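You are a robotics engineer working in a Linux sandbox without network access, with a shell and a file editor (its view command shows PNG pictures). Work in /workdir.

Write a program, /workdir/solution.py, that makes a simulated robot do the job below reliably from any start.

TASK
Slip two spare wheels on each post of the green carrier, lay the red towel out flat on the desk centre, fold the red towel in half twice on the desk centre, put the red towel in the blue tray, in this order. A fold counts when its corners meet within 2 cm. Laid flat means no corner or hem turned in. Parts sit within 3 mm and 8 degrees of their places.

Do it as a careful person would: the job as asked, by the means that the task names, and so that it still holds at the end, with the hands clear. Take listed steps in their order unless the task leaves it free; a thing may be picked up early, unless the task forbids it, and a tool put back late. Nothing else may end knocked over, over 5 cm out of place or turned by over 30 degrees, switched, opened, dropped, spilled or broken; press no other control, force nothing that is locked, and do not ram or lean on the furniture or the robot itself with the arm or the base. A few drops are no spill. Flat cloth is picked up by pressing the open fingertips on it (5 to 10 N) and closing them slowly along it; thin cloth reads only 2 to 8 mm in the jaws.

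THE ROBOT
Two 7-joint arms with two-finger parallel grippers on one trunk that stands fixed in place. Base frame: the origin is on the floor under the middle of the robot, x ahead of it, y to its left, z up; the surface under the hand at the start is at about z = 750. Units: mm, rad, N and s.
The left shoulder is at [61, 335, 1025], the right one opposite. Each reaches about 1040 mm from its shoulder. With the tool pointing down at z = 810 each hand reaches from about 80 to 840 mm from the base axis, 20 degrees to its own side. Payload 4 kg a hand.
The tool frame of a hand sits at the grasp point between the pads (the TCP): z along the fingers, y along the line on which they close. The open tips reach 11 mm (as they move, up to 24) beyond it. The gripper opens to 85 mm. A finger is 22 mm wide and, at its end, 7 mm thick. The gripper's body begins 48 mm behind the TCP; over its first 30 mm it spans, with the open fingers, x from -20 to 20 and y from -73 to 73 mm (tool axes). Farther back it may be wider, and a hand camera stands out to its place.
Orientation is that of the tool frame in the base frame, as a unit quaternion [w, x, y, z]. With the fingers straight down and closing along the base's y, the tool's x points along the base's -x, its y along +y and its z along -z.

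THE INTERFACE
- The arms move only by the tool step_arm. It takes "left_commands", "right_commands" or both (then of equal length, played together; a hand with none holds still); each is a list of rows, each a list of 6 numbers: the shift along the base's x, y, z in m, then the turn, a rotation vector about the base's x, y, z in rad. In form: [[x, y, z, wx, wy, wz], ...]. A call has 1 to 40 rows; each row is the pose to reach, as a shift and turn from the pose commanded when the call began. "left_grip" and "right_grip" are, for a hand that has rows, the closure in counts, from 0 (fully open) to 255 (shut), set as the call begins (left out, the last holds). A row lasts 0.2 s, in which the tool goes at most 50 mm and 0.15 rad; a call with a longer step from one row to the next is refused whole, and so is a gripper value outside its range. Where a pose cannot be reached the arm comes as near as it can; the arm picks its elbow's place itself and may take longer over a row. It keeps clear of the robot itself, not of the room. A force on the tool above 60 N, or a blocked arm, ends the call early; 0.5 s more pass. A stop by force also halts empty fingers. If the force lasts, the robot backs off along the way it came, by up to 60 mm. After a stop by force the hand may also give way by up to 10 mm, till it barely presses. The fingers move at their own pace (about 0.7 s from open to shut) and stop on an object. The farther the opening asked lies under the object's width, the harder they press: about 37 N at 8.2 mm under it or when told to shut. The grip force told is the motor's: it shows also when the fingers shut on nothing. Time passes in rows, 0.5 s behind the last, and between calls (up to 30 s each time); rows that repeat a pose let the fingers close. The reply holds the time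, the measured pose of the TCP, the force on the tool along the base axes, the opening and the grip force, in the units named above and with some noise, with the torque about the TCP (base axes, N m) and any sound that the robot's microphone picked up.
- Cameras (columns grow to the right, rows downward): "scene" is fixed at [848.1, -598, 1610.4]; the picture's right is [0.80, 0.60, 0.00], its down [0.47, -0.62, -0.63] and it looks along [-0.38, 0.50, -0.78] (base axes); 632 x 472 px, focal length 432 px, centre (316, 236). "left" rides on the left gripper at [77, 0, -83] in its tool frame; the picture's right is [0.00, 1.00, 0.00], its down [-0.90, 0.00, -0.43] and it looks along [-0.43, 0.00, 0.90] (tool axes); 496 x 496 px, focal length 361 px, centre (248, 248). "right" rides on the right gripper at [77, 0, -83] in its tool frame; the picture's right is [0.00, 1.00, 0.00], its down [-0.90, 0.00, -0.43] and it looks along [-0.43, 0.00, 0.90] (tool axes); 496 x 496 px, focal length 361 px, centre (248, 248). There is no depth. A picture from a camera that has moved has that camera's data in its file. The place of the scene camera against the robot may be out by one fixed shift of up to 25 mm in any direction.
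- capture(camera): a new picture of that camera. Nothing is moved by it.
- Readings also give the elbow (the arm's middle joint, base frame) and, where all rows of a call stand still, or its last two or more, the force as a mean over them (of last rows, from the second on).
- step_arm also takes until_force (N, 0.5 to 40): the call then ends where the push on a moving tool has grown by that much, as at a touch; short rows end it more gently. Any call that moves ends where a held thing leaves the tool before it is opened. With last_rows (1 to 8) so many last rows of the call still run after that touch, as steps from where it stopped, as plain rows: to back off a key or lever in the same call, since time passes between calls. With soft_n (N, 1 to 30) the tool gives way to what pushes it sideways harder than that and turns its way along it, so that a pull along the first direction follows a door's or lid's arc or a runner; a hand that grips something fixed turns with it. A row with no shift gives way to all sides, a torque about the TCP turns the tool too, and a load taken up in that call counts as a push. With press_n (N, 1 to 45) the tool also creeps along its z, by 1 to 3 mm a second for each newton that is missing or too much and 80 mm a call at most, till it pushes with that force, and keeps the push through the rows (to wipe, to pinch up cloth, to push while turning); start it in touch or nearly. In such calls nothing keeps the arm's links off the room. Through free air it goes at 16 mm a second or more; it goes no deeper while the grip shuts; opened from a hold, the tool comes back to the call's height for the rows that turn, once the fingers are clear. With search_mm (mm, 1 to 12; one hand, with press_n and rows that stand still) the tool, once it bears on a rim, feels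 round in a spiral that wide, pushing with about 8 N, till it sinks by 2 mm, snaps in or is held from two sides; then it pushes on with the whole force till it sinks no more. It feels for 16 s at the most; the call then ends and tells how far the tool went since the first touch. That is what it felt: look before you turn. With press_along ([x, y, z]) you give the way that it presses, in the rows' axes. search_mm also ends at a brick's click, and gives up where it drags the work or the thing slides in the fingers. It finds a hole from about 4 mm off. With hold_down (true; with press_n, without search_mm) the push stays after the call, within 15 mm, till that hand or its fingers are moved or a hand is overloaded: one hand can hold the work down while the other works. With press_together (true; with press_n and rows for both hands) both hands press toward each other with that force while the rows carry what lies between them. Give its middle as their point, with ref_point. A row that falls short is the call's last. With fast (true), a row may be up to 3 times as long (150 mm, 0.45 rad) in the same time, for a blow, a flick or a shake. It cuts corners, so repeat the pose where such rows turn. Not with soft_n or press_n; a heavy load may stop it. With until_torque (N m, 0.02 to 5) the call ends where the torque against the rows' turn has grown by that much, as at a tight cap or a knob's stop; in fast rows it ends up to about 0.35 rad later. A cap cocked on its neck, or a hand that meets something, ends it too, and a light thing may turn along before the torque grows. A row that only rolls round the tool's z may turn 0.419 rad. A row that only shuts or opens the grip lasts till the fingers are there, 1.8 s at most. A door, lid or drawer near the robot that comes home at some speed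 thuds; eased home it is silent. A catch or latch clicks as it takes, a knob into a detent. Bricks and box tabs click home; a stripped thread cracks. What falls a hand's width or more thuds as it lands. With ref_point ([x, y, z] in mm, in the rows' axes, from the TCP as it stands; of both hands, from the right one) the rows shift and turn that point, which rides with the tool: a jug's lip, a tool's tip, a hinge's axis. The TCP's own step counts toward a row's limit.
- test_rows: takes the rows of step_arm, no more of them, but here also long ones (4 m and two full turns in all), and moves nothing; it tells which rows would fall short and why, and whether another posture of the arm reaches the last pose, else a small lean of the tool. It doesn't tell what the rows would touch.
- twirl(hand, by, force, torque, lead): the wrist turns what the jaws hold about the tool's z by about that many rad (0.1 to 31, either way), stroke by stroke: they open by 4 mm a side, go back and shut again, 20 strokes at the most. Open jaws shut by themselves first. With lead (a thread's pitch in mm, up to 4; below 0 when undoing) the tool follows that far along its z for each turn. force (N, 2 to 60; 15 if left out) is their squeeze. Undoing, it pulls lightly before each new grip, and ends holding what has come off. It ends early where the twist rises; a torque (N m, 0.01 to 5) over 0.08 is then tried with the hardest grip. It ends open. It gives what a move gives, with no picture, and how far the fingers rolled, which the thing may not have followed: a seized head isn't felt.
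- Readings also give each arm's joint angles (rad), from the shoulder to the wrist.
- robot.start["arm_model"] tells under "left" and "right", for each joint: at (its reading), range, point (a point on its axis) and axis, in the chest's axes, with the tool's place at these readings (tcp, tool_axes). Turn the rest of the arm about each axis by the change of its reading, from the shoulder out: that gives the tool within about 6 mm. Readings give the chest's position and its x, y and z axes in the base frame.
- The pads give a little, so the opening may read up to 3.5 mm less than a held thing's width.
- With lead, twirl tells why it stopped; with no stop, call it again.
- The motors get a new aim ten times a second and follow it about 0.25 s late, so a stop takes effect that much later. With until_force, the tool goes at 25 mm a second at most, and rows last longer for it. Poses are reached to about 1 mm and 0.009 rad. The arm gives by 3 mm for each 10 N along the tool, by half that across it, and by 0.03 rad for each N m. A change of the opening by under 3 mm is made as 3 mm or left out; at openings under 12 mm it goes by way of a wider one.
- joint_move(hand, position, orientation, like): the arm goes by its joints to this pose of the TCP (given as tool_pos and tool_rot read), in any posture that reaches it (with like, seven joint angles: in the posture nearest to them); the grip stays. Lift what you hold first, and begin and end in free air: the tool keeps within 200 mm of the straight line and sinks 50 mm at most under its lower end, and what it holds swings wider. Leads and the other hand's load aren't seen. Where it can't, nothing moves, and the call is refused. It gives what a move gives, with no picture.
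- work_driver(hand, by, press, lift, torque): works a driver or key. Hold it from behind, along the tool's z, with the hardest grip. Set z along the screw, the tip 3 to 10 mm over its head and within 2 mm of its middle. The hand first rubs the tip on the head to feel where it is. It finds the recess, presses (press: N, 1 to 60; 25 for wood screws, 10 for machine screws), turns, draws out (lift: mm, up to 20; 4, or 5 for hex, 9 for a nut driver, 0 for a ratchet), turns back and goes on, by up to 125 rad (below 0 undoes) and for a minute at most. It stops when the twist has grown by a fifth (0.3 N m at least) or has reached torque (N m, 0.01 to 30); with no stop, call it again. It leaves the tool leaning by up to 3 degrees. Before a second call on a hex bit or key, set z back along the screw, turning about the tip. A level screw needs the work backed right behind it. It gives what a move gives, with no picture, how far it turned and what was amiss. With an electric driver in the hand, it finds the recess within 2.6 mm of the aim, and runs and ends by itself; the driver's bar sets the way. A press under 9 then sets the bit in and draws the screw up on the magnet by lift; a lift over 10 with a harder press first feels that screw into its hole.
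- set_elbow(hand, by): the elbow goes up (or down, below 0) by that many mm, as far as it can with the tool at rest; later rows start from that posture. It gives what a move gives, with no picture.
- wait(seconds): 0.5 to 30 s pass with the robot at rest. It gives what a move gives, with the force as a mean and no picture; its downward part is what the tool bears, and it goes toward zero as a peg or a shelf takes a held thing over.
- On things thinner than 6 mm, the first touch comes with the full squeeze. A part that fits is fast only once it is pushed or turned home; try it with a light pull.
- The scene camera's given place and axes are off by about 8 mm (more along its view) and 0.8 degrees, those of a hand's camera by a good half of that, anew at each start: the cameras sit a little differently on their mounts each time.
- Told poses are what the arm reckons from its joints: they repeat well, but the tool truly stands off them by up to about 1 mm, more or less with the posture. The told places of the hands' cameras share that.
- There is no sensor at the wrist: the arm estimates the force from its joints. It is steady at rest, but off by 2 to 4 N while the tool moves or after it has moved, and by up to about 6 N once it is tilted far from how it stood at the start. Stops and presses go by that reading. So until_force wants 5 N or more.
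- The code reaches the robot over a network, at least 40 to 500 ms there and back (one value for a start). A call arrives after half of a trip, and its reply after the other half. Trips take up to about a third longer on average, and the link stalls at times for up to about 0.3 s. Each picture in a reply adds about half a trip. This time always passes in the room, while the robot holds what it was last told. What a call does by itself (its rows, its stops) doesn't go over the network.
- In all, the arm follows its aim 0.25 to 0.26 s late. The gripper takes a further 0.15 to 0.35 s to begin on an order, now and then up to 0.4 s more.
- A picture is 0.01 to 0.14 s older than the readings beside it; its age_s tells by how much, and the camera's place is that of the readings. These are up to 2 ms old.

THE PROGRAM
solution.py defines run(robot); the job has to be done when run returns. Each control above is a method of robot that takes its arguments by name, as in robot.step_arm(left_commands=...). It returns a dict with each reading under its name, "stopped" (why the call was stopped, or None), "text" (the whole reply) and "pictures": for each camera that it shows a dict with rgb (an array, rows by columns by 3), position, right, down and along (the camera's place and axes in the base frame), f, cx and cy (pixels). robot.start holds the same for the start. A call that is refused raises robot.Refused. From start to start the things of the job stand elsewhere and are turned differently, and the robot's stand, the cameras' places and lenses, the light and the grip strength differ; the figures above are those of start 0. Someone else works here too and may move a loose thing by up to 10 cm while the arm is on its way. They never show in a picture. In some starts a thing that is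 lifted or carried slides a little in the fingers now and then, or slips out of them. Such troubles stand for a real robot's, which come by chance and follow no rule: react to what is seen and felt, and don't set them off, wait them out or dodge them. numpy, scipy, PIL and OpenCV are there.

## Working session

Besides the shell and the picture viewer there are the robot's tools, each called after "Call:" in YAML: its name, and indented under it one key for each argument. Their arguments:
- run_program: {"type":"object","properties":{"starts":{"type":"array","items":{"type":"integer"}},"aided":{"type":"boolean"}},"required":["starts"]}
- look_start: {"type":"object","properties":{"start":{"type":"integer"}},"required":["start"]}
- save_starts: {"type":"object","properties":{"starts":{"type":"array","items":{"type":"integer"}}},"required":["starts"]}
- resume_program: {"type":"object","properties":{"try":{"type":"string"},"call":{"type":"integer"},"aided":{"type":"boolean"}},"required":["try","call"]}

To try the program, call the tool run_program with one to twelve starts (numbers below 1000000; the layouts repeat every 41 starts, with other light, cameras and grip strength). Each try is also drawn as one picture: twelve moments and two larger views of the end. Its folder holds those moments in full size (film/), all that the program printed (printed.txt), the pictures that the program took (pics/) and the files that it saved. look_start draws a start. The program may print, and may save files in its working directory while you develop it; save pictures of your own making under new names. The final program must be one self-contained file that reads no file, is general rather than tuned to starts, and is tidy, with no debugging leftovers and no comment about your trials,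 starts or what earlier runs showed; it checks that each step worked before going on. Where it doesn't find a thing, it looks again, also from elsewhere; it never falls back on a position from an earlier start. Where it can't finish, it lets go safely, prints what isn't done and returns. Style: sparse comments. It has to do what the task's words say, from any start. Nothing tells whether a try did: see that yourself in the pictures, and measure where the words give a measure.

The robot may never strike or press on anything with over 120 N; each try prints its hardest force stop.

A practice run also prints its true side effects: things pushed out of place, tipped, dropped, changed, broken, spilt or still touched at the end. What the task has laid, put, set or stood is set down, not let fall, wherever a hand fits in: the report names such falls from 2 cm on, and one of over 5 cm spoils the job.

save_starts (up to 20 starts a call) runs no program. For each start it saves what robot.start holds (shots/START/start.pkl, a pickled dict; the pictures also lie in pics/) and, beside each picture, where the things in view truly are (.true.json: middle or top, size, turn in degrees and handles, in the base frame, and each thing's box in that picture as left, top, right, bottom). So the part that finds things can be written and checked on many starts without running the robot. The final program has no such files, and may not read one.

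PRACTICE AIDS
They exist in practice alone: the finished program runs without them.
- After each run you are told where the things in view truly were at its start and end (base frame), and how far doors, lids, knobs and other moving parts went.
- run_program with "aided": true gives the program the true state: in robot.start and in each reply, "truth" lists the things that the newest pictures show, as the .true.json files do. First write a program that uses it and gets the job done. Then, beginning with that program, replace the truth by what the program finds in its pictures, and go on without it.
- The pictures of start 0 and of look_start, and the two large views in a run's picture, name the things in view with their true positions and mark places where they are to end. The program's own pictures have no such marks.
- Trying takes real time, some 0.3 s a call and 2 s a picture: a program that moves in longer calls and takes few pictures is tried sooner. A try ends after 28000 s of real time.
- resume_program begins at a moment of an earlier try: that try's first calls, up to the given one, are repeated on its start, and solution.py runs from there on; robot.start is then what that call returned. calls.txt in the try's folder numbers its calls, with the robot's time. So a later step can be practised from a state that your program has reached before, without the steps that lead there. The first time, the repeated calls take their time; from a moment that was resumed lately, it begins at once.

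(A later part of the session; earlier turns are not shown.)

```bash
cd /workdir; cat src/00_head.py src/05_log.py src/10_view.py src/30_cloth.py
```

```text
"""Mounts four wheels on the carrier, then flattens the towel, folds it twice and puts it in the tray."""
import itertools
from collections import namedtuple
from functools import partial

import cv2
import numpy as np
from scipy import ndimage
from scipy.optimize import least_squares
from scipy.spatial.transform import Rotation as Rot

HANDS = ('left', 'right')
SHOULDER = {'left': np.array([61., 335., 1025.]), 'right': np.array([61., -335., 1025.])}
UP = np.array([0., 0., 1.])
DESK = 750.
LENS_AT, LENS_ALONG = np.array([77., 0., -83.]), np.array([-.43, 0., .903])


class GiveUp(Exception):
    """A step could not be finished."""


def unit(v):
    v = np.asarray(v, float)
    return v / np.maximum(np.linalg.norm(v, axis=-1, keepdims=True), 1e-9)


def norm(v):
    return np.linalg.norm(v, axis=-1)


def at(xy, z):
    xy = np.asarray(xy, float)[..., :2]
    return np.concatenate([xy, np.broadcast_to(z, xy.shape[:-1])[..., None]], -1)


def cross2(a, b):
    return a[..., 0] * b[..., 1] - a[..., 1] * b[..., 0]


def left_of(v):
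    return np.stack([-v[..., 1], v[..., 0]], -1)


def heading(v):
    return float(np.degrees(np.arctan2(v[1], v[0])))


def toward(degrees):
    return np.stack([np.cos(np.radians(degrees)), np.sin(np.radians(degrees))], -1)


def between(a, b):
    return float(np.degrees(np.arccos(np.clip(unit(a) @ unit(b), -1, 1))))


def swing(a, b):
    """The shortest rotation that takes direction a to direction b."""
    return Rot.from_rotvec(unit(np.cross(a, b)) * np.radians(between(a, b)))


def tip_length(opening):
    return np.interp(opening, [0, 20, 45, 65, 85], [24, 23.5, 21, 17, 11])


np.set_printoptions(precision=2, suppress=True, linewidth=200)


def LOG(*a):
    import re
    with open('log.txt', 'a') as f:
        print(re.sub(r'(\.\d\d)\d+', r'\1', ' '.join(str(x) for x in a).replace('array', '').replace('np.float64', '')), file=f)


def LOGPIC(rig, view, t, marks=()):
    im = t.plan.warp(view, view.rgb, 753).copy()
    P = lambda p: tuple(np.round(t.plan.cells(p)).astype(int))
    if t.found:
        cv2.polylines(im, [np.round(t.plan.cells(t.outline)).astype(np.int32)], True, (0, 160, 255), 1)
        for k in t.tips():
            cv2.circle(im, P(k.point), int(2 + 10 * k.score), (0, 200, 0), 1)
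    for th in rig.state.get('truth', []):
        if th['name'] == 'red towel':
            for c in th['own_corners']:
                cv2.circle(im, P(np.array(c)), 3, (0, 0, 255), -1)
    for hand, (p, r) in dict(marks).items():
        y = r.apply([0, 18, 0])
        cv2.line(im, P(p - y), P(p + y), (255, 255, 0) if hand == 'left' else (0, 0, 0), 3)
        cv2.line(im, P(p), P(p + r.apply([40, 0, 0])), (255, 255, 0) if hand == 'left' else (0, 0, 0), 1)
    c = np.round(t.plan.cells(t.middle)) if t.found else (420, 420)
    im = cv2.getRectSubPix(im, (540, 540), (float(c[0]), float(c[1])))
    cv2.imwrite('plan_%05d.jpg' % (10 * rig.state['clock']), np.ascontiguousarray(im.transpose(1, 0, 2)[::-1, ::-1, ::-1]))
# ---------------------------------------------------------------- cameras

class View:
    """A picture with its camera's place, corrected by the mount's error (shift in mm, turn in rad)."""

    def __init__(self, picture, error=np.zeros(6)):
        self.rgb = np.ascontiguousarray(np.asarray(picture['rgb'])[..., :3], np.uint8)
        self.f = float(picture['f'])
        self.centre = np.array([picture['cx'], picture['cy']], float) - .5
        axes = np.array([picture['right'], picture['down'], picture['along']], float).T
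        self.told = np.array(picture['position'], float), Rot.from_matrix(axes).as_matrix()
        self.clear = np.ones(self.rgb.shape[:2], np.uint8)
        self.correct(error)

    def correct(self, error):
        place, axes = self.told
        self.place = place + axes @ error[:3]
        self.axes = axes @ Rot.from_rotvec(error[3:]).as_matrix()

    def project(self, points):
        q = (np.asarray(points, float) - self.place) @ self.axes
        return self.centre + self.f * q[..., :2] / np.maximum(q[..., 2:], 1.)

    def rays(self, pixels):
        return unit(at((np.asarray(pixels, float) - self.centre) / self.f, 1.) @ self.axes.T)

    def on_level(self, pixels, z):
        rays = self.rays(pixels)
        return self.place + rays * (z - self.place[2]) / np.minimum(rays[..., 2:], -1e-3)

    def inside(self, pixels, margin=3):
        size = np.array(self.rgb.shape[1::-1])
        return np.all((pixels >= margin) & (pixels <= size - 1 - margin), -1)

    def hide_fingers(self, place, turn, opening):
        gap = opening / 2 - 1.5
        for side in (-1, 1):
            for box in (((-13, 13), (gap, gap + 11), (-30, tip_length(opening) + 2)), ((-21, 21), (gap, gap + 32), (-55, -22)),
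                        ((-21, 21), (0, 75), (-60, -47))):
                corners = place + turn.apply(np.array(list(itertools.product(*box))) * [1, side, 1])
                cv2.fillConvexPoly(self.clear, cv2.convexHull(self.project(corners).clip(-3000, 3000).astype(np.int32)), 0)

    def size_of(self, mm, point):
        return mm * self.f / max((point - self.place) @ self.axes[:, 2], 1.)


def sample(image, pixels):
    return ndimage.map_coordinates(image, [pixels[..., 1], pixels[..., 0]], order=1, mode='nearest', output=float)


def triangulate(places, rays, track):
    across = np.eye(3) - rays[:, :, None] * rays[:, None, :]
    a, b = np.zeros((track.max() + 1, 3, 3)), np.zeros((track.max() + 1, 3))
    np.add.at(a, track, across)
    np.add.at(b, track, np.einsum('nij,nj->ni', across, places))
    return np.linalg.solve(a + 1e-9 * np.eye(3), b[..., None])[..., 0]


class Plan:
    """A square grid on the desk, seen from above."""

    def __init__(self, middle, half, step=1.):
        self.origin, self.step, self.n = np.asarray(middle, float)[:2] - half, step, int(2 * half / step)

    def places(self, cells):
        return self.origin + np.asarray(cells, float) * self.step

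    def cells(self, places):
        return (np.asarray(places, float)[..., :2] - self.origin) / self.step

    def grid(self):
        return self.places(np.stack(np.meshgrid(np.arange(self.n), np.arange(self.n)), -1))

    def warp(self, view, image, z):
        pixels = view.project(at(self.grid(), z)).astype(np.float32)
        return cv2.remap(image, pixels, None, cv2.INTER_LINEAR)


def feature_tracks(views, middle):
    """Rows of (track, view, column, row) for marks on the desk that three or more views share."""
    plan, level, flat, clear = Plan(middle, 300, .75), DESK + 12, [], []
    for view in views:
        grey = np.log(plan.warp(view, view.rgb[..., 1], level).astype(np.float32) + 25)
        flat.append(np.clip(128 + 200 * (cv2.GaussianBlur(grey, (0, 0), 1.2) - cv2.GaussianBlur(grey, (0, 0), 7)), 0, 255).astype(np.uint8))
        clear.append(cv2.erode(plan.warp(view, view.clear, level), np.ones((21, 21))))
    marks = cv2.goodFeaturesToTrack(flat[0], 300, .02, 8, mask=clear[0], blockSize=7)
    if marks is None:
        return np.zeros((0, 4))
    rows, count = [], np.zeros(len(marks))
    for n, view in enumerate(views):
        there, found, _ = cv2.calcOpticalFlowPyrLK(flat[0], flat[n], marks, None, winSize=(17, 17), maxLevel=3)
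        back = cv2.calcOpticalFlowPyrLK(flat[n], flat[0], there, None, winSize=(17, 17), maxLevel=3)[0]
        good = (found[:, 0] > 0) & (norm(back - marks)[:, 0] < .4) & (sample(clear[n], there[:, 0]) > .5)
        for k in np.flatnonzero(good):
            a, b = (cv2.getRectSubPix(im, (15, 15), tuple(map(float, p[k, 0]))) for im, p in ((flat[0], marks), (flat[n], there)))
            if cv2.matchTemplate(a, b, cv2.TM_CCOEFF_NORMED)[0, 0] > .85:
                rows.append((k, n, *view.project(at(plan.places(there[k, 0]), level))))
                count[k] += 1
    return np.array([r for r in rows if count[r[0]] >= 3]).reshape(-1, 4)


def mount_error(views, middle):
    """The error of a hand camera's mount that makes its views agree, or None."""
    rows = feature_tracks(views, middle)

    def misses(error):
        places, rays, seen = np.zeros((len(rows), 3)), np.zeros((len(rows), 3)), np.zeros((len(rows), 2))
        for n, view in enumerate(views):
            view.correct(error)
            places[index == n], rays[index == n] = view.place, view.rays(rows[index == n, 2:])
        points = triangulate(places, rays, track)[track]
        for n, view in enumerate(views):
            seen[index == n] = view.project(points[index == n])
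        return seen - rows[:, 2:]

    error, spread = np.zeros(6), np.array([5, 5, 5, .005, .005, .005])
    for limit in (3., 1.5, 1., 1.):
        if len(set(rows[:, 0])) < 12:
            return None
        track, index = np.unique(rows[:, 0], return_inverse=True)[1], rows[:, 1]
        error = least_squares(lambda e: np.append(misses(e), .4 * e / spread), error, x_scale=spread,
                              loss='cauchy', f_scale=limit / 2).x
        rows = rows[~np.isin(track, track[norm(misses(error)) > limit])]
    return error


# ---------------------------------------------------------------- desk, tray and towel in pictures

HEM, SIDE = 280., 390.
TRAY = np.array([260., 200.])


def disc(radius):
    return cv2.getStructuringElement(cv2.MORPH_ELLIPSE, (2 * int(radius) + 1,) * 2)


def largest_patch(mask):
    outlines = cv2.findContours(mask.astype(np.uint8), cv2.RETR_EXTERNAL, cv2.CHAIN_APPROX_NONE)[0]
    return max(outlines, key=cv2.contourArea)[:, 0] if outlines else np.zeros((0, 2), np.int32)


def fit_line(points):
    line = cv2.fitLine(np.asarray(points, np.float32), cv2.DIST_HUBER, 0, .01, .01).ravel().astype(float)
    return line[2:], line[:2]


def meet(first, second):
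    (p, a), (q, b) = first, second
    return p + a * cross2(q - p, b) / (cross2(a, b) or 1e-9)


def step_edges(view):
    """Places at desk level where the picture turns sharply brighter, and in which direction."""
    grey = cv2.GaussianBlur(np.uint8(100 * np.log(view.rgb.min(2) / 25. + 1)), (0, 0), 1)
    rows, columns = np.nonzero((cv2.Canny(grey, 25, 50, L2gradient=True) > 0) & (cv2.erode(view.clear, disc(4)) > 0))
    pixels, slope = np.stack([columns, rows], 1), np.stack(np.gradient(grey.astype(float))[::-1], -1)[rows, columns]
    places = view.on_level(pixels, DESK)[:, :2]
    return places, left_of(unit(view.on_level(pixels + left_of(unit(slope)), DESK)[:, :2] - places))


def front_edge(views, things):
    """A point on the line before these things on which two views agree, and the direction away from the robot; or None."""
    edges, best = [step_edges(view) for view in views], (80, None, None)
    for away in toward(np.arange(-50, 50, .4) + heading(things[0])) if len(views) > 1 else ():
        facing = [places[brighter @ away > .94] for places, brighter in edges]
        depths = np.arange(-340, -40, 2.) + min(things @ away)
        votes = np.sort([np.convolve(np.histogram(p @ away, depths)[0], np.ones(3), 'same') for p in facing], 0)[-2]
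        if votes.max() > best[0]:
            points = np.concatenate(facing)
            best = votes.max(), points[abs(points @ away - depths[votes.argmax()] - 1) < 6], away
    if best[1] is None:
        return None
    point, along = fit_line(best[1])
    return point, left_of(along) * np.sign(left_of(along) @ best[2])


def spot_tray(view):
    """The tray's middle and long direction, or None unless most of its rim is in view."""
    red, green, blue = cv2.split(cv2.GaussianBlur(view.rgb.astype(np.float32), (0, 0), 1))
    mask = cv2.morphologyEx((blue - red > .12 * blue + 4).astype(np.uint8), cv2.MORPH_OPEN, disc(1))
    for outline in cv2.findContours(mask, cv2.RETR_EXTERNAL, cv2.CHAIN_APPROX_NONE)[0]:
        if len(outline) > 150 and view.inside(outline[:, 0]).all():
            middle, (a, b), angle = cv2.minAreaRect(view.on_level(outline[:, 0], DESK + 28)[:, :2].astype(np.float32))
            if np.all(abs([max(a, b), min(a, b)] - TRAY - 5) < 15):
                return np.array(middle), toward(angle + 90 * (a < b))
    return None


def redness(view):
    red, green, blue = cv2.split(cv2.GaussianBlur(view.rgb.astype(np.float32), (0, 0), .6))
    return (red - green) / (red + 12) - .8 * np.maximum(green - blue, 0) / (red + 12)


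class Towel:
    """The towel's outline on the desk, counter-clockwise in steps of 2 mm, and its stripes."""

    def __init__(self, view, middle, level=DESK + 3):
        self.plan = plan = Plan(middle, 420, 1.)
        red = plan.warp(view, redness(view), level) > .27
        red = cv2.morphologyEx(red.astype(np.uint8), cv2.MORPH_OPEN, disc(2))
        outline = largest_patch(cv2.morphologyEx(red, cv2.MORPH_CLOSE, disc(17)))
        self.mask = cv2.fillPoly(np.zeros_like(red), [outline], 1) if len(outline) else 0 * red
        self.area = float(self.mask.sum())
        self.found = self.area > 6000
        if not self.found:
            return
        self.light = plan.warp(view, view.rgb[..., 0], level).astype(np.float32)
        green = plan.warp(view, view.rgb[..., 1], level)
        stripes = (self.mask > red) & (green > 1.5 * np.median(green[red > 0]))
        self.stripes = cv2.morphologyEx(stripes.astype(np.uint8), cv2.MORPH_OPEN, disc(3))
        self.whole = not (cv2.dilate(self.mask, disc(4)) > plan.warp(view, view.clear, level)).any()
        self.middle = plan.places(np.argwhere(self.mask).mean(0)[::-1])
        points = ndimage.gaussian_filter1d(plan.places(outline), 1.5, axis=0, mode='wrap')
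        if cross2(points, np.roll(points, -1, 0)).sum() < 0:
            points = points[::-1]
        run = np.append(0, np.cumsum(norm(np.diff(points, axis=0))))
        self.outline = np.stack([np.interp(np.arange(0, run[-1], 2), run, p) for p in points.T], 1)
        self.to_stripe = cv2.distanceTransform(1 - self.stripes, cv2.DIST_L2, 3)

    def value(self, image, places):
        return sample(image, self.plan.cells(places))

    def bend(self, span):
        """By how many degrees the outline turns left within span mm of each of its points."""
        back, ahead = self.outline - np.roll(self.outline, span // 2, 0), np.roll(self.outline, -span // 2, 0) - self.outline
        return np.degrees(np.arctan2(cross2(back, ahead), (back * ahead).sum(1)))

    def tips(self):
        """The outline's points that may be corners, each with a score of about 1 for a true one."""
        sharp, mid, wide = self.bend(8), self.bend(20), self.bend(44)
        peaks = np.flatnonzero((mid == ndimage.maximum_filter1d(mid, 21, mode='wrap')) & (mid > 22))
        shade = np.hypot(*np.gradient(cv2.GaussianBlur(np.log(self.light + 10), (0, 0), 1.5)))
        tips = []
        for i in peaks:
            point, edges = self.outline[i], unit(self.outline.take([i - 12, i + 12], 0, mode='wrap') - self.outline[i])
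            inward = unit(left_of(edges[1] - edges[0]))
            patch = point + (np.arange(14, 46, 4)[:, None, None] * toward(heading(inward) + np.arange(-24, 25, 8))).reshape(-1, 2)
            traits = np.array([sharp.take(range(i - 2, i + 3), mode='wrap').max(), mid[i], wide[i],
                               self.value(self.to_stripe, point[None])[0], 100 * self.value(shade, patch).mean()])
            score = (np.clip((traits[0] - 25) / 35, 0, 1) + 2 * np.exp(-((traits[1] - 85) / 30) ** 2) + np.exp(-((traits[2] - 88) / 30) ** 2)
                     + np.clip((traits[3] - 20) / 40, 0, 1) + np.clip(1.5 - traits[4] / 1.5, 0, 1)) / 6
            tips.append(Tip(i, point, inward, score, traits))
        return tips

    def hem_score(self, a, b):
        """How much the outline from tip a to tip b looks like a short hem."""
        way = self.outline.take(range(a.index, b.index + len(self.outline) * (b.index < a.index)), 0, mode='wrap')
        length, gap = 2 * len(way), self.value(self.to_stripe, way)
        return (np.interp(length, [100, 200, 255, 295, 340, 420], [0, .6, 1, 1, .4, 0])
                * np.interp(np.percentile(gap, 5), [3, 15, 50], [.15, .6, 1]))

    def quad(self):
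        """The four corners, counter-clockwise, of the straight sides that fit the outline best."""
        corners = cv2.boxPoints(cv2.minAreaRect(self.outline.astype(np.float32))).astype(float)
        if cross2(corners[1] - corners[0], corners[2] - corners[1]) < 0:
            corners = corners[::-1]
        for _ in range(2):
            sides = np.roll(corners, -1, 0) - corners
            nearest = abs(cross2(unit(sides), self.outline[:, None] - corners)).argmin(1)
            if np.bincount(nearest, minlength=4).min() < 10:
                break
            lines = [fit_line(self.outline[nearest == k]) for k in range(4)]
            corners = np.array([meet(lines[k - 1], lines[k]) for k in range(4)])
        return corners

    def corner_near(self, guess, ahead, back):
        """Where the edges that run from about guess in these two directions meet."""
        lines = []
        for along in (ahead, back):
            offset = self.outline - guess
            on = (abs(offset @ along - 34) < 26) & (abs(cross2(along, offset)) < 16)
            if on.sum() < 8:
                return guess
            point, direction = fit_line(self.outline[on])
            lines.append((point, direction if abs(direction @ along) > .95 else along))
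        return meet(*lines)

    def corners(self):
        quad = self.quad()
        return np.array([self.corner_near(quad[k], unit(quad[(k + 1) % 4] - quad[k]), unit(quad[k - 1] - quad[k])) for k in range(4)])

    def flaws(self):
        """How far the towel is from lying flat: 1 or less counts as flat."""
        corners = self.corners()
        sides = np.sort(norm(np.roll(corners, -1, 0) - corners))
        missing = [norm(self.outline - corner).min() for corner in corners]
        LOG('flaws', sides, missing, self.area / (HEM * SIDE))
        return max(abs(sides - [HEM, HEM, SIDE, SIDE]).max() / 16, max(missing) / 7, (1 - self.area / (HEM * SIDE)) / .05)


Tip = namedtuple('Tip', 'index point inward score traits')
```

```bash
cd /workdir; cat src/40_rig.py src/50_wheels.py
```

```text
# ---------------------------------------------------------------- arms

FAR, NEAR = 695., 300.
OUTWARD = {'left': 1, 'right': -1}
HAND_BALLS = np.array([[0, 0, 12, 13], [0, 20, 12, 13], [0, -20, 12, 13], [0, 30, -15, 18], [0, -30, -15, 18], [0, 38, -45, 25], [0, -38, -45, 25],
                       [0, 0, -80, 44], [80, 0, -92, 28], [0, 0, -130, 44], [50, 22, -172, 25], [50, -22, -172, 25], [0, 0, -180, 46],
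                       [0, 0, -235, 46], [0, 0, -300, 56]], float)


def pointing(side, tilt=0.):
    """Fingers down, the camera toward the heading side, the fingers tilted toward it."""
    return Rot.from_euler('ZYX', [side, -tilt, 180], degrees=True)


def bearing(hand, point):
    return heading(np.asarray(point)[:2] - SHOULDER[hand][:2])


def wrist(place, turn):
    return place - 310 * turn.apply(UP)


def stretch(hand, place, turn):
    return norm(wrist(place, turn) - SHOULDER[hand])


def balls(place, turn):
    """The middles of the balls that stand for a hand."""
    return place[..., None, :] + HAND_BALLS[:, :3] @ np.swapaxes(turn.as_matrix(), -1, -2)


def gap(first, second):
    """The room between two hands, given as balls."""
    return (norm(first[..., None, :] - second[..., None, :, :]) - HAND_BALLS[:, 3:] - HAND_BALLS[:, 3]).min((-1, -2))


def reaching(hand, tips, turn):
    """The pose with the shut fingertips at a point, leaned as little as the arm's reach allows."""
    leans = np.array(sorted(range(-30, 73, 2), key=abs))
    turns = Rot.from_rotvec(np.radians(leans)[:, None] * at(toward(bearing(hand, tips) - 90), 0)) * turn
    places = tips - turns.apply(24 * UP)
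    reach = stretch(hand, places, turns)
    best = np.maximum(np.maximum(reach - FAR + 12, NEAR + 12 - reach), 0).argmin()
    return places[best], turns[best]


def lean_and_side(hand, place, turn):
    """A turn as lean and camera heading, counted so that the camera never swings past the shoulder."""
    lean = swing(-UP, turn.apply(UP))
    side, away = heading((lean.inv() * turn).apply([1, 0, 0])), bearing(hand, wrist(place, turn))
    return np.append(lean.as_rotvec(), np.radians(away + (side - away + 180) % 360 - 180))


def turn_of(lean_and_side):
    return Rot.from_rotvec(lean_and_side[:3]) * pointing(np.degrees(lean_and_side[3]))


def viewpoint(hand, target, distance, side, tilt=25., above=0.):
    """The pose within reach, with about this tilt, that shows the target so many degrees above the picture's middle."""
    poses, sight = [], Rot.from_euler('y', above, degrees=True).apply(LENS_ALONG)
    for t in range(-15, 81 - int(above), 2):
        turn = pointing(side, t)
        place = target - turn.apply(LENS_AT + distance * sight)
        place = place + turn.apply(sight) * max(0, DESK + 125 - place[2]) / turn.apply(sight)[2]
        reach = stretch(hand, place, turn)
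        poses.append((abs(t - tilt) + 5 * max(reach - FAR, NEAR + 20 - reach, 0), place, turn))
    return min(poses, key=lambda p: p[0])[1:]


class Rig:
    """The robot, with moves to absolute poses and corrected cameras."""

    def __init__(self, robot):
        self.robot, self.state = robot, dict(robot.start)
        self.errors = {camera: np.zeros(6) for camera in (*HANDS, 'scene')}

    def call(self, name, **arguments):
        reply = getattr(self.robot, name)(**arguments)
        self.state.update(reply)
        LOG('  stop', self.state['clock'], reply['stopped'][:110]) if reply.get('stopped') else None
        LOG('  SHORT', self.state['clock'], [l[:200] for l in reply['text'].split('\n') if 'reach' in l]) if 'reach' in reply['text'] else None
        return reply

    def place(self, hand):
        return np.array(self.state[hand + '_tool_pos'], float)

    def turn(self, hand):
        return Rot.from_quat(np.roll(self.state[hand + '_tool_rot'], -1))

    def pose(self, hand):
        return self.place(hand), self.turn(hand)

    def opening(self, hand):
        return float(self.state[hand + '_width'])

    def rows(self, ways, pace, hold):
        rows, last = {hand: [] for hand in ways}, {hand: self.pose(hand) for hand in ways}
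        for goals in zip(*ways.values()):
            legs, n = {}, 1
            for hand, (place, turn) in zip(ways, goals):
                a, b = lean_and_side(hand, *last[hand]), lean_and_side(hand, place, turn)
                if abs(b[3] - a[3]) > 5.7:
                    b[3] -= np.sign(b[3] - a[3]) * 2 * np.pi
                legs[hand] = np.append(last[hand][0], a), np.append(place, b)
                n = max(n, norm(place - last[hand][0]) / pace, (norm(b[:3] - a[:3]) + abs(b[3] - a[3])) / .135)
                last[hand] = place, turn
            for hand, (a, b) in legs.items():
                for x in np.linspace(a, b, int(np.ceil(n)) + 1)[1:]:
                    rows[hand].append((x[:3], turn_of(x[3:])))
        return {hand: way + way[-1:] * hold for hand, way in rows.items()}

    def follow(self, ways, pace=40., hold=0, grip=None, **options):
        """Lead each hand through its list of poses. Returns why the move was stopped, or None."""
        rows, start = self.rows(ways, pace, hold), {hand: self.pose(hand) for hand in ways}
        while any(rows.values()):
            steps = {hand: np.array([[*(p - start[hand][0]) / 1000, *(r * start[hand][1].inv()).as_rotvec()]
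                                     for p, r in way[:40]]) for hand, way in rows.items()}
            n = min(np.append(norm(s[:, 3:]) > 2.9, True).argmax() for s in steps.values())
            orders = {hand + '_commands': s[:n].tolist() for hand, s in steps.items()}
            for hand in ways:
                opening = grip.get(hand) if isinstance(grip, dict) else grip
                if opening is not None:
                    orders[hand + '_grip'] = int(np.interp(opening, [0, 45.6, 85.2], [228, 120, 0])) if opening else 255
            stopped = self.call('step_arm', **orders, **options).get('stopped')
            if stopped:
                return stopped
            start, rows = {hand: way[n - 1] for hand, way in rows.items()}, {hand: way[n:] for hand, way in rows.items()}
        return None

    def move(self, goals, **options):
        return self.follow({hand: [pose] for hand, pose in goals.items()}, **options)

    def room(self, ways):
        """The least room between the hands while they follow these ways."""
        rows = self.rows({hand: ways.get(hand, [self.pose(hand)] * len(next(iter(ways.values())))) for hand in HANDS}, 25., 0)
        return min(gap(balls(*a), balls(*b)) for a, b in zip(*rows.values()))

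    def travel(self, goals, **options):
        """Move both hands through free air, together or in the order that keeps them apart."""
        orders = [{hand: [goals[hand]] for hand in HANDS}]
        orders += [{first: [goals[first]] * 2, second: [self.pose(second), goals[second]]} for first, second in (HANDS, HANDS[::-1])]
        return self.follow(max(orders, key=lambda ways: round(min(self.room(ways), 40) / 4)), **options)

    def shift(self, shifts, **options):
        return self.move({hand: (self.place(hand) + by, self.turn(hand)) for hand, by in shifts.items()}, **options)

    def stay(self, hands, **options):
        return self.shift({hand: 0 for hand in hands}, **options)

    def settle(self, goals, within=.8, **options):
        """Move, and correct till the hands are there."""
        for _ in range(4):
            stopped = self.move(goals, hold=1, **options)
            if stopped or all(norm(self.place(h) - p) < within and (self.turn(h) * r.inv()).magnitude() < .02 for h, (p, r) in goals.items()):
                return stopped
        return None

    def repose(self, hand, place, turn):
        """Go to a pose with the elbow up and the wrist in the middle of its range."""
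        base = np.radians(bearing(hand, wrist(place, turn))) * (1 if hand == 'right' else -1)
        try:
            self.call('joint_move', hand=hand, position=place.tolist(), orientation=np.roll(turn.as_quat(), 1).tolist(),
                      like=[float(base), .6, 0., 1.4, 0., 1.2, 0.])
        except self.robot.Refused:
            self.move({hand: (place, turn)})

    def unwind(self):
        """Give the plain posture back to an arm whose joints have drifted toward their ends."""
        for hand in HANDS:
            LOG('joints', hand, np.array(self.state[hand + '_joint angles']))
            if np.any(np.abs(self.state[hand + '_joint angles'])[:5:2] > [1.9, 1.3, 2.2]):
                self.repose(hand, *self.pose(hand))
                LOG('joints anew', hand, np.array(self.state[hand + '_joint angles']))

    def look(self, camera):
        """A picture, taken with the camera at rest."""
        for _ in range(5):
            before = self.pose(camera) if camera in HANDS else None
            picture = self.call('capture', camera=camera)['pictures'][camera]
            if before is None or (norm(self.place(camera) - before[0]) < .45 and (self.turn(camera) * before[1].inv()).magnitude() < .004):
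                break
        view = View(picture, self.errors[camera])
        if camera in HANDS:
            view.hide_fingers(*self.pose(camera), self.opening(camera))
        LOG('  look', camera, self.state['clock'], [(t['own_corners'], t['lies_open'], t['top_z']) for t in self.state.get('truth', []) if t['name'] == 'red towel'])
        return view

    def look_from(self, hand, pose, **options):
        self.move({hand: pose}, hold=2, **options)
        return self.look(hand)

    def calibrate(self, hand, middle):
        away, views = bearing(hand, middle), []
        for distance, side, tilt, aside in ((380, 0, 25, 0), (300, -65, 25, -40), (260, 0, 25, -90), (260, 0, 5, 0),
                                            (260, 0, 45, 0), (260, 0, 25, 90), (300, 65, 25, 40)):
            pose = viewpoint(hand, middle + at(aside * toward(away + 90), 0), distance, away + side, tilt)
            if stretch(hand, *pose) < FAR + 15:
                views.append(self.look_from(hand, pose))
        error = mount_error(views, middle) if len(views) > 2 else None
        if error is not None:
            self.errors[hand] = error
        LOG('calibrated', hand, len(views), self.errors[hand][:3], np.degrees(self.errors[hand][3:]))


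def parking(hand):
    return np.array([430., 480. * OUTWARD[hand], 1080.]), pointing(20 * OUTWARD[hand], 10)


# ---------------------------------------------------------------- wheels onto the posts

WHEEL_OPENING = 64.
HAND_BOXES = np.array([[[-11, 30, -22], [11, 41, 19]], [[-20, 30, -48], [20, 68, -22]], [[-38, 0, -120], [100, 73, -48]]])


class Mounting:
    hand = 'right'

    def __init__(self, rig):
        self.rig, self.carrier, self.middle = rig, None, None

    def locate(self):
        """Find the carrier, and calibrate the camera on the things round it."""
        rig = self.rig
        pictures = rig.robot.start['pictures']
        views = (View(pictures[camera]) for camera in ('right', 'scene', 'left') if camera in pictures)
        sweep = (rig.look_from(self.hand, viewpoint(self.hand, at(SHOULDER[self.hand][:2] + 520 * toward(a), DESK), 480, a))
                 for a in (0, -35, -70, 25))
        for view in itertools.chain(views, sweep):
            self.carrier = spot_carrier(view)
            if self.carrier:
                break
        else:
            raise GiveUp('the carrier was not found')
        near = [w.top for w in spot_wheels(view) if norm(w.top - self.carrier.top) < 280]
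        self.middle = at(np.mean([self.carrier.top, *near], 0), DESK + 12)
        rig.repose(self.hand, *viewpoint(self.hand, self.middle, 380, bearing(self.hand, self.middle)))
        rig.calibrate(self.hand, self.middle)

    def overviews(self):
        away = bearing(self.hand, self.middle)
        for distance, aside in ((380, 0), (480, 0), (420, 160), (420, -160)):
            target = self.middle + at(aside * toward(away + 90) + (distance - 380) * -.5 * toward(away), 0)
            yield self.rig.look_from(self.hand, viewpoint(self.hand, target, distance, away))

    def loose_wheels(self, view):
        wheels = [w.refined([view]) for w in spot_wheels(view)]
        return [w for w in wheels if w and abs(w.top[2] - DESK - 30) < 22 and w.has_bore(view)
                and all(norm((w.top - self.carrier.on_post(post, 24))[:2]) > 20 for post in (0, 1))]

    def see_carrier(self):
        """Measure the carrier and count its wheels from above, wherever it stands now."""
        known = self.carrier
        for distance, aside in ((250, 0), (250, 25), (400, 0), (250, 0), (260, -25), (480, 0), (250, 0), (230, 15)):
            target = known.top + aside * known.across
            view = self.rig.look_from(self.hand, viewpoint(self.hand, target, distance, bearing(self.hand, target), 8, 17))
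            spotted = spot_carrier(view, known)
            guesses = [known, spotted] if spotted else [known]
            if spotted and norm(spotted.top - known.top) > 12:
                guesses.reverse()
            found = next((c for guess in guesses for c in [guess.counted(view).refined([view])] if c), None)
            LOG('carrier', found and (found.load, found.top, found.axis, heading(found.along)), spotted and spotted.top)
            if found and distance < 300 and norm(found.top - target) < 40:
                self.carrier = found
                return
            known = found or spotted or known
        raise GiveUp('the carrier could not be seen clearly')

    def lean(self):
        """How far the fingers must tilt for the hand to reach both posts."""
        def reach(tilt):
            return max(stretch(self.hand, top, swing(UP, self.carrier.axis) * pointing(bearing(self.hand, top), tilt))
                       for top in (self.carrier.on_post(post, 100) for post in (0, 1)))
        return next((tilt for tilt in range(0, 30, 3) if reach(tilt) < FAR - 15), 30)

    def grasp(self, wheel, others):
        """The pose for taking a wheel that leaves most room beside the fingers, and that room."""
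        carrier, lean, away = self.carrier, self.lean(), bearing(self.hand, wheel.top)
        things = [w.circle(TYRE) for w in others] + [carrier.on_post(p, h)[None] for p in (0, 1) for h in range(0, 61, 6)]
        things += [carrier.upper_wheel(p).circle(TYRE) - d * UP for p in np.flatnonzero(carrier.load) for d in (0, 12, 24)]
        things += [np.linspace(a, b, 20) for a, b in itertools.combinations(carrier.corners()[::2], 2)]
        things, options = np.concatenate(things), []
        for side in range(-90, 91, 10):
            turn = swing(UP, wheel.axis) * pointing(away + side, lean)
            place = wheel.top - wheel.axis * (10 - 8 * np.sin(np.radians(lean))) - turn.apply(12 * UP)
            local = turn.inv().apply(things - place)
            local[:, 1] = abs(local[:, 1])
            room = norm(np.maximum(np.maximum(HAND_BOXES[:, :1] - local, local - HAND_BOXES[:, 1:]), 0)).min()
            reach = stretch(self.hand, place, turn)
            options.append((min(room, 9) - abs(side) / 60 - max(reach - FAR, NEAR - reach, 0) / 5, place, turn))
        return max(options, key=lambda o: o[0])

    def pick(self):
        """Take a loose wheel. Returns it in the tool's frame, or None."""
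        rig, hand = self.rig, self.hand
        wheels = next((found for view in self.overviews() for found in [self.loose_wheels(view)] if found), None)
        if not wheels:
            raise GiveUp('no loose wheel was found')
        wheel = max(wheels, key=lambda w: self.grasp(w, [o for o in wheels if o is not w])[0] - norm(w.top - self.carrier.top) / 100)
        others = [Wheel(at(w.top, DESK + 31), w.axis) for w in wheels if w is not wheel]
        first = rig.look_from(hand, viewpoint(hand, wheel.top, 210, bearing(hand, wheel.top)), grip=WHEEL_OPENING)
        wheel = next((w for w in self.loose_wheels(first) if norm((w.top - wheel.top)[:2]) < 15), None)
        if not wheel:
            return None
        _, place, turn = self.grasp(wheel, others)
        rig.settle({hand: (place + 62 * wheel.axis, turn)})
        second = rig.look(hand)
        seen = wheel.refined([second])
        if not seen or norm(seen.top - wheel.top) > 7:
            return None
        wheel = seen.refined([first, second]) or seen
        _, place, turn = self.grasp(wheel, others)
        rig.settle({hand: (place + 30 * wheel.axis, turn)}, pace=20)
        seen = wheel.refined([rig.look(hand)])
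        LOG('wheel', wheel.top, wheel.tilt, seen and (seen.top - wheel.top), 'lean', self.lean())
        if seen and norm(seen.top - wheel.top) < 4 and not rig.move({hand: (place, turn)}, pace=5, until_force=12):
            rig.stay([hand], grip=0)
            LOG('grip', rig.opening(hand))
            if 44 < rig.opening(hand) < 53:
                held = Wheel(rig.turn(hand).inv().apply(wheel.top - rig.place(hand)), rig.turn(hand).inv().apply(wheel.axis))
                rig.shift({hand: 15 * wheel.axis}, pace=8)
                rig.shift({hand: 85 * UP}, pace=25)
                return held
            rig.stay([hand], grip=WHEEL_OPENING)
        rig.shift({hand: 70 * wheel.axis}, pace=20)
        return None

    def in_hand(self, held, view):
        """How the wheel sits in the fingers now, or None if it is gone."""
        place, turn = self.rig.pose(self.hand)
        if self.rig.opening(self.hand) < 20:
            return None
        guess = Wheel(place + turn.apply(held.top), turn.apply(held.axis))
        for wheel in [guess] + [w for w in spot_wheels(view, guess.top[2]) if norm(w.top - guess.top) < 35]:
            seen = wheel.refined([view])
            if seen:
                return Wheel(turn.inv().apply(seen.top - place), turn.inv().apply(seen.axis))
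        return None

    def over_post(self, held, height):
        """The pose that has the held wheel's upper face on the post's axis at this height."""
        top = self.carrier.on_post(np.argmin(self.carrier.load), height + LIP)
        turn = pointing(bearing(self.hand, top), self.lean())
        turn = swing(turn.apply(held.axis), self.carrier.axis) * turn
        return top - turn.apply(held.top), turn

    def line_up(self, held):
        """Bring the wheel just over the post. Returns how it is held, or None if it was lost."""
        rig, hand = self.rig, self.hand
        for _ in range(4):
            self.see_carrier()
            for gap in (25, 7, 7):
                if rig.opening(hand) < 20:
                    return None
                rig.settle({hand: self.over_post(held, POST_HIGH + WHEEL_HIGH + gap)}, within=.5, pace=25 if gap > 10 else 8)
                view, before = rig.look(hand), held
                held = self.in_hand(held, view)
                LOG('held', gap, held and (held.top, held.axis, held.top - before.top))
                if not held:
                    return None
                if not self.carrier.stands(view):
                    LOG('carrier moved')
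                    break
                if gap < 10 and norm(held.top - before.top) < 1 and between(held.axis, before.axis) < 2:
                    return held
            rig.shift({hand: 25 * UP})
        return held

    def slip_on(self, held):
        """Lower the wheel along the post and let go. Returns False if it did not find the post."""
        rig, hand, axis = self.rig, self.hand, self.carrier.axis
        seat, turn = self.over_post(held, WHEEL_HIGH * (min(self.carrier.load) + 1))
        start = rig.place(hand)
        rig.move({hand: (seat - 3 * axis, turn)}, pace=5, until_force=9)
        LOG('down', (rig.place(hand) - seat) @ axis, rig.state['right_ft_force'], rig.state['stopped'])
        if (rig.place(hand) - seat) @ axis > 3:
            rig.stay([hand], press_n=10, search_mm=4, press_along=(-axis).tolist(), hold=3)
            LOG('search', (rig.place(hand) - seat) @ axis, rig.state['text'][-300:])
        if (start - rig.place(hand)) @ axis < 20 and rig.opening(hand) > 20:
            rig.shift({hand: 30 * axis}, pace=10)
            return False
        if (rig.place(hand) - seat) @ axis > 3:
            rig.move({hand: (rig.place(hand) - ((rig.place(hand) - seat) @ axis + 3) * axis, turn)}, pace=5, until_force=14, soft_n=5)
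        rig.stay([hand], grip=WHEEL_OPENING)
        rig.shift({hand: 85 * axis}, pace=15)
        return True

    def run(self):
        self.locate()
        for _ in range(14):
            self.see_carrier()
            if self.carrier.load == (2, 2):
                return
            held = self.pick()
            for _ in range(4):
                held = held and self.line_up(held)
                if not held or self.slip_on(held):
                    break
        raise GiveUp('not all four wheels are on the posts')
```

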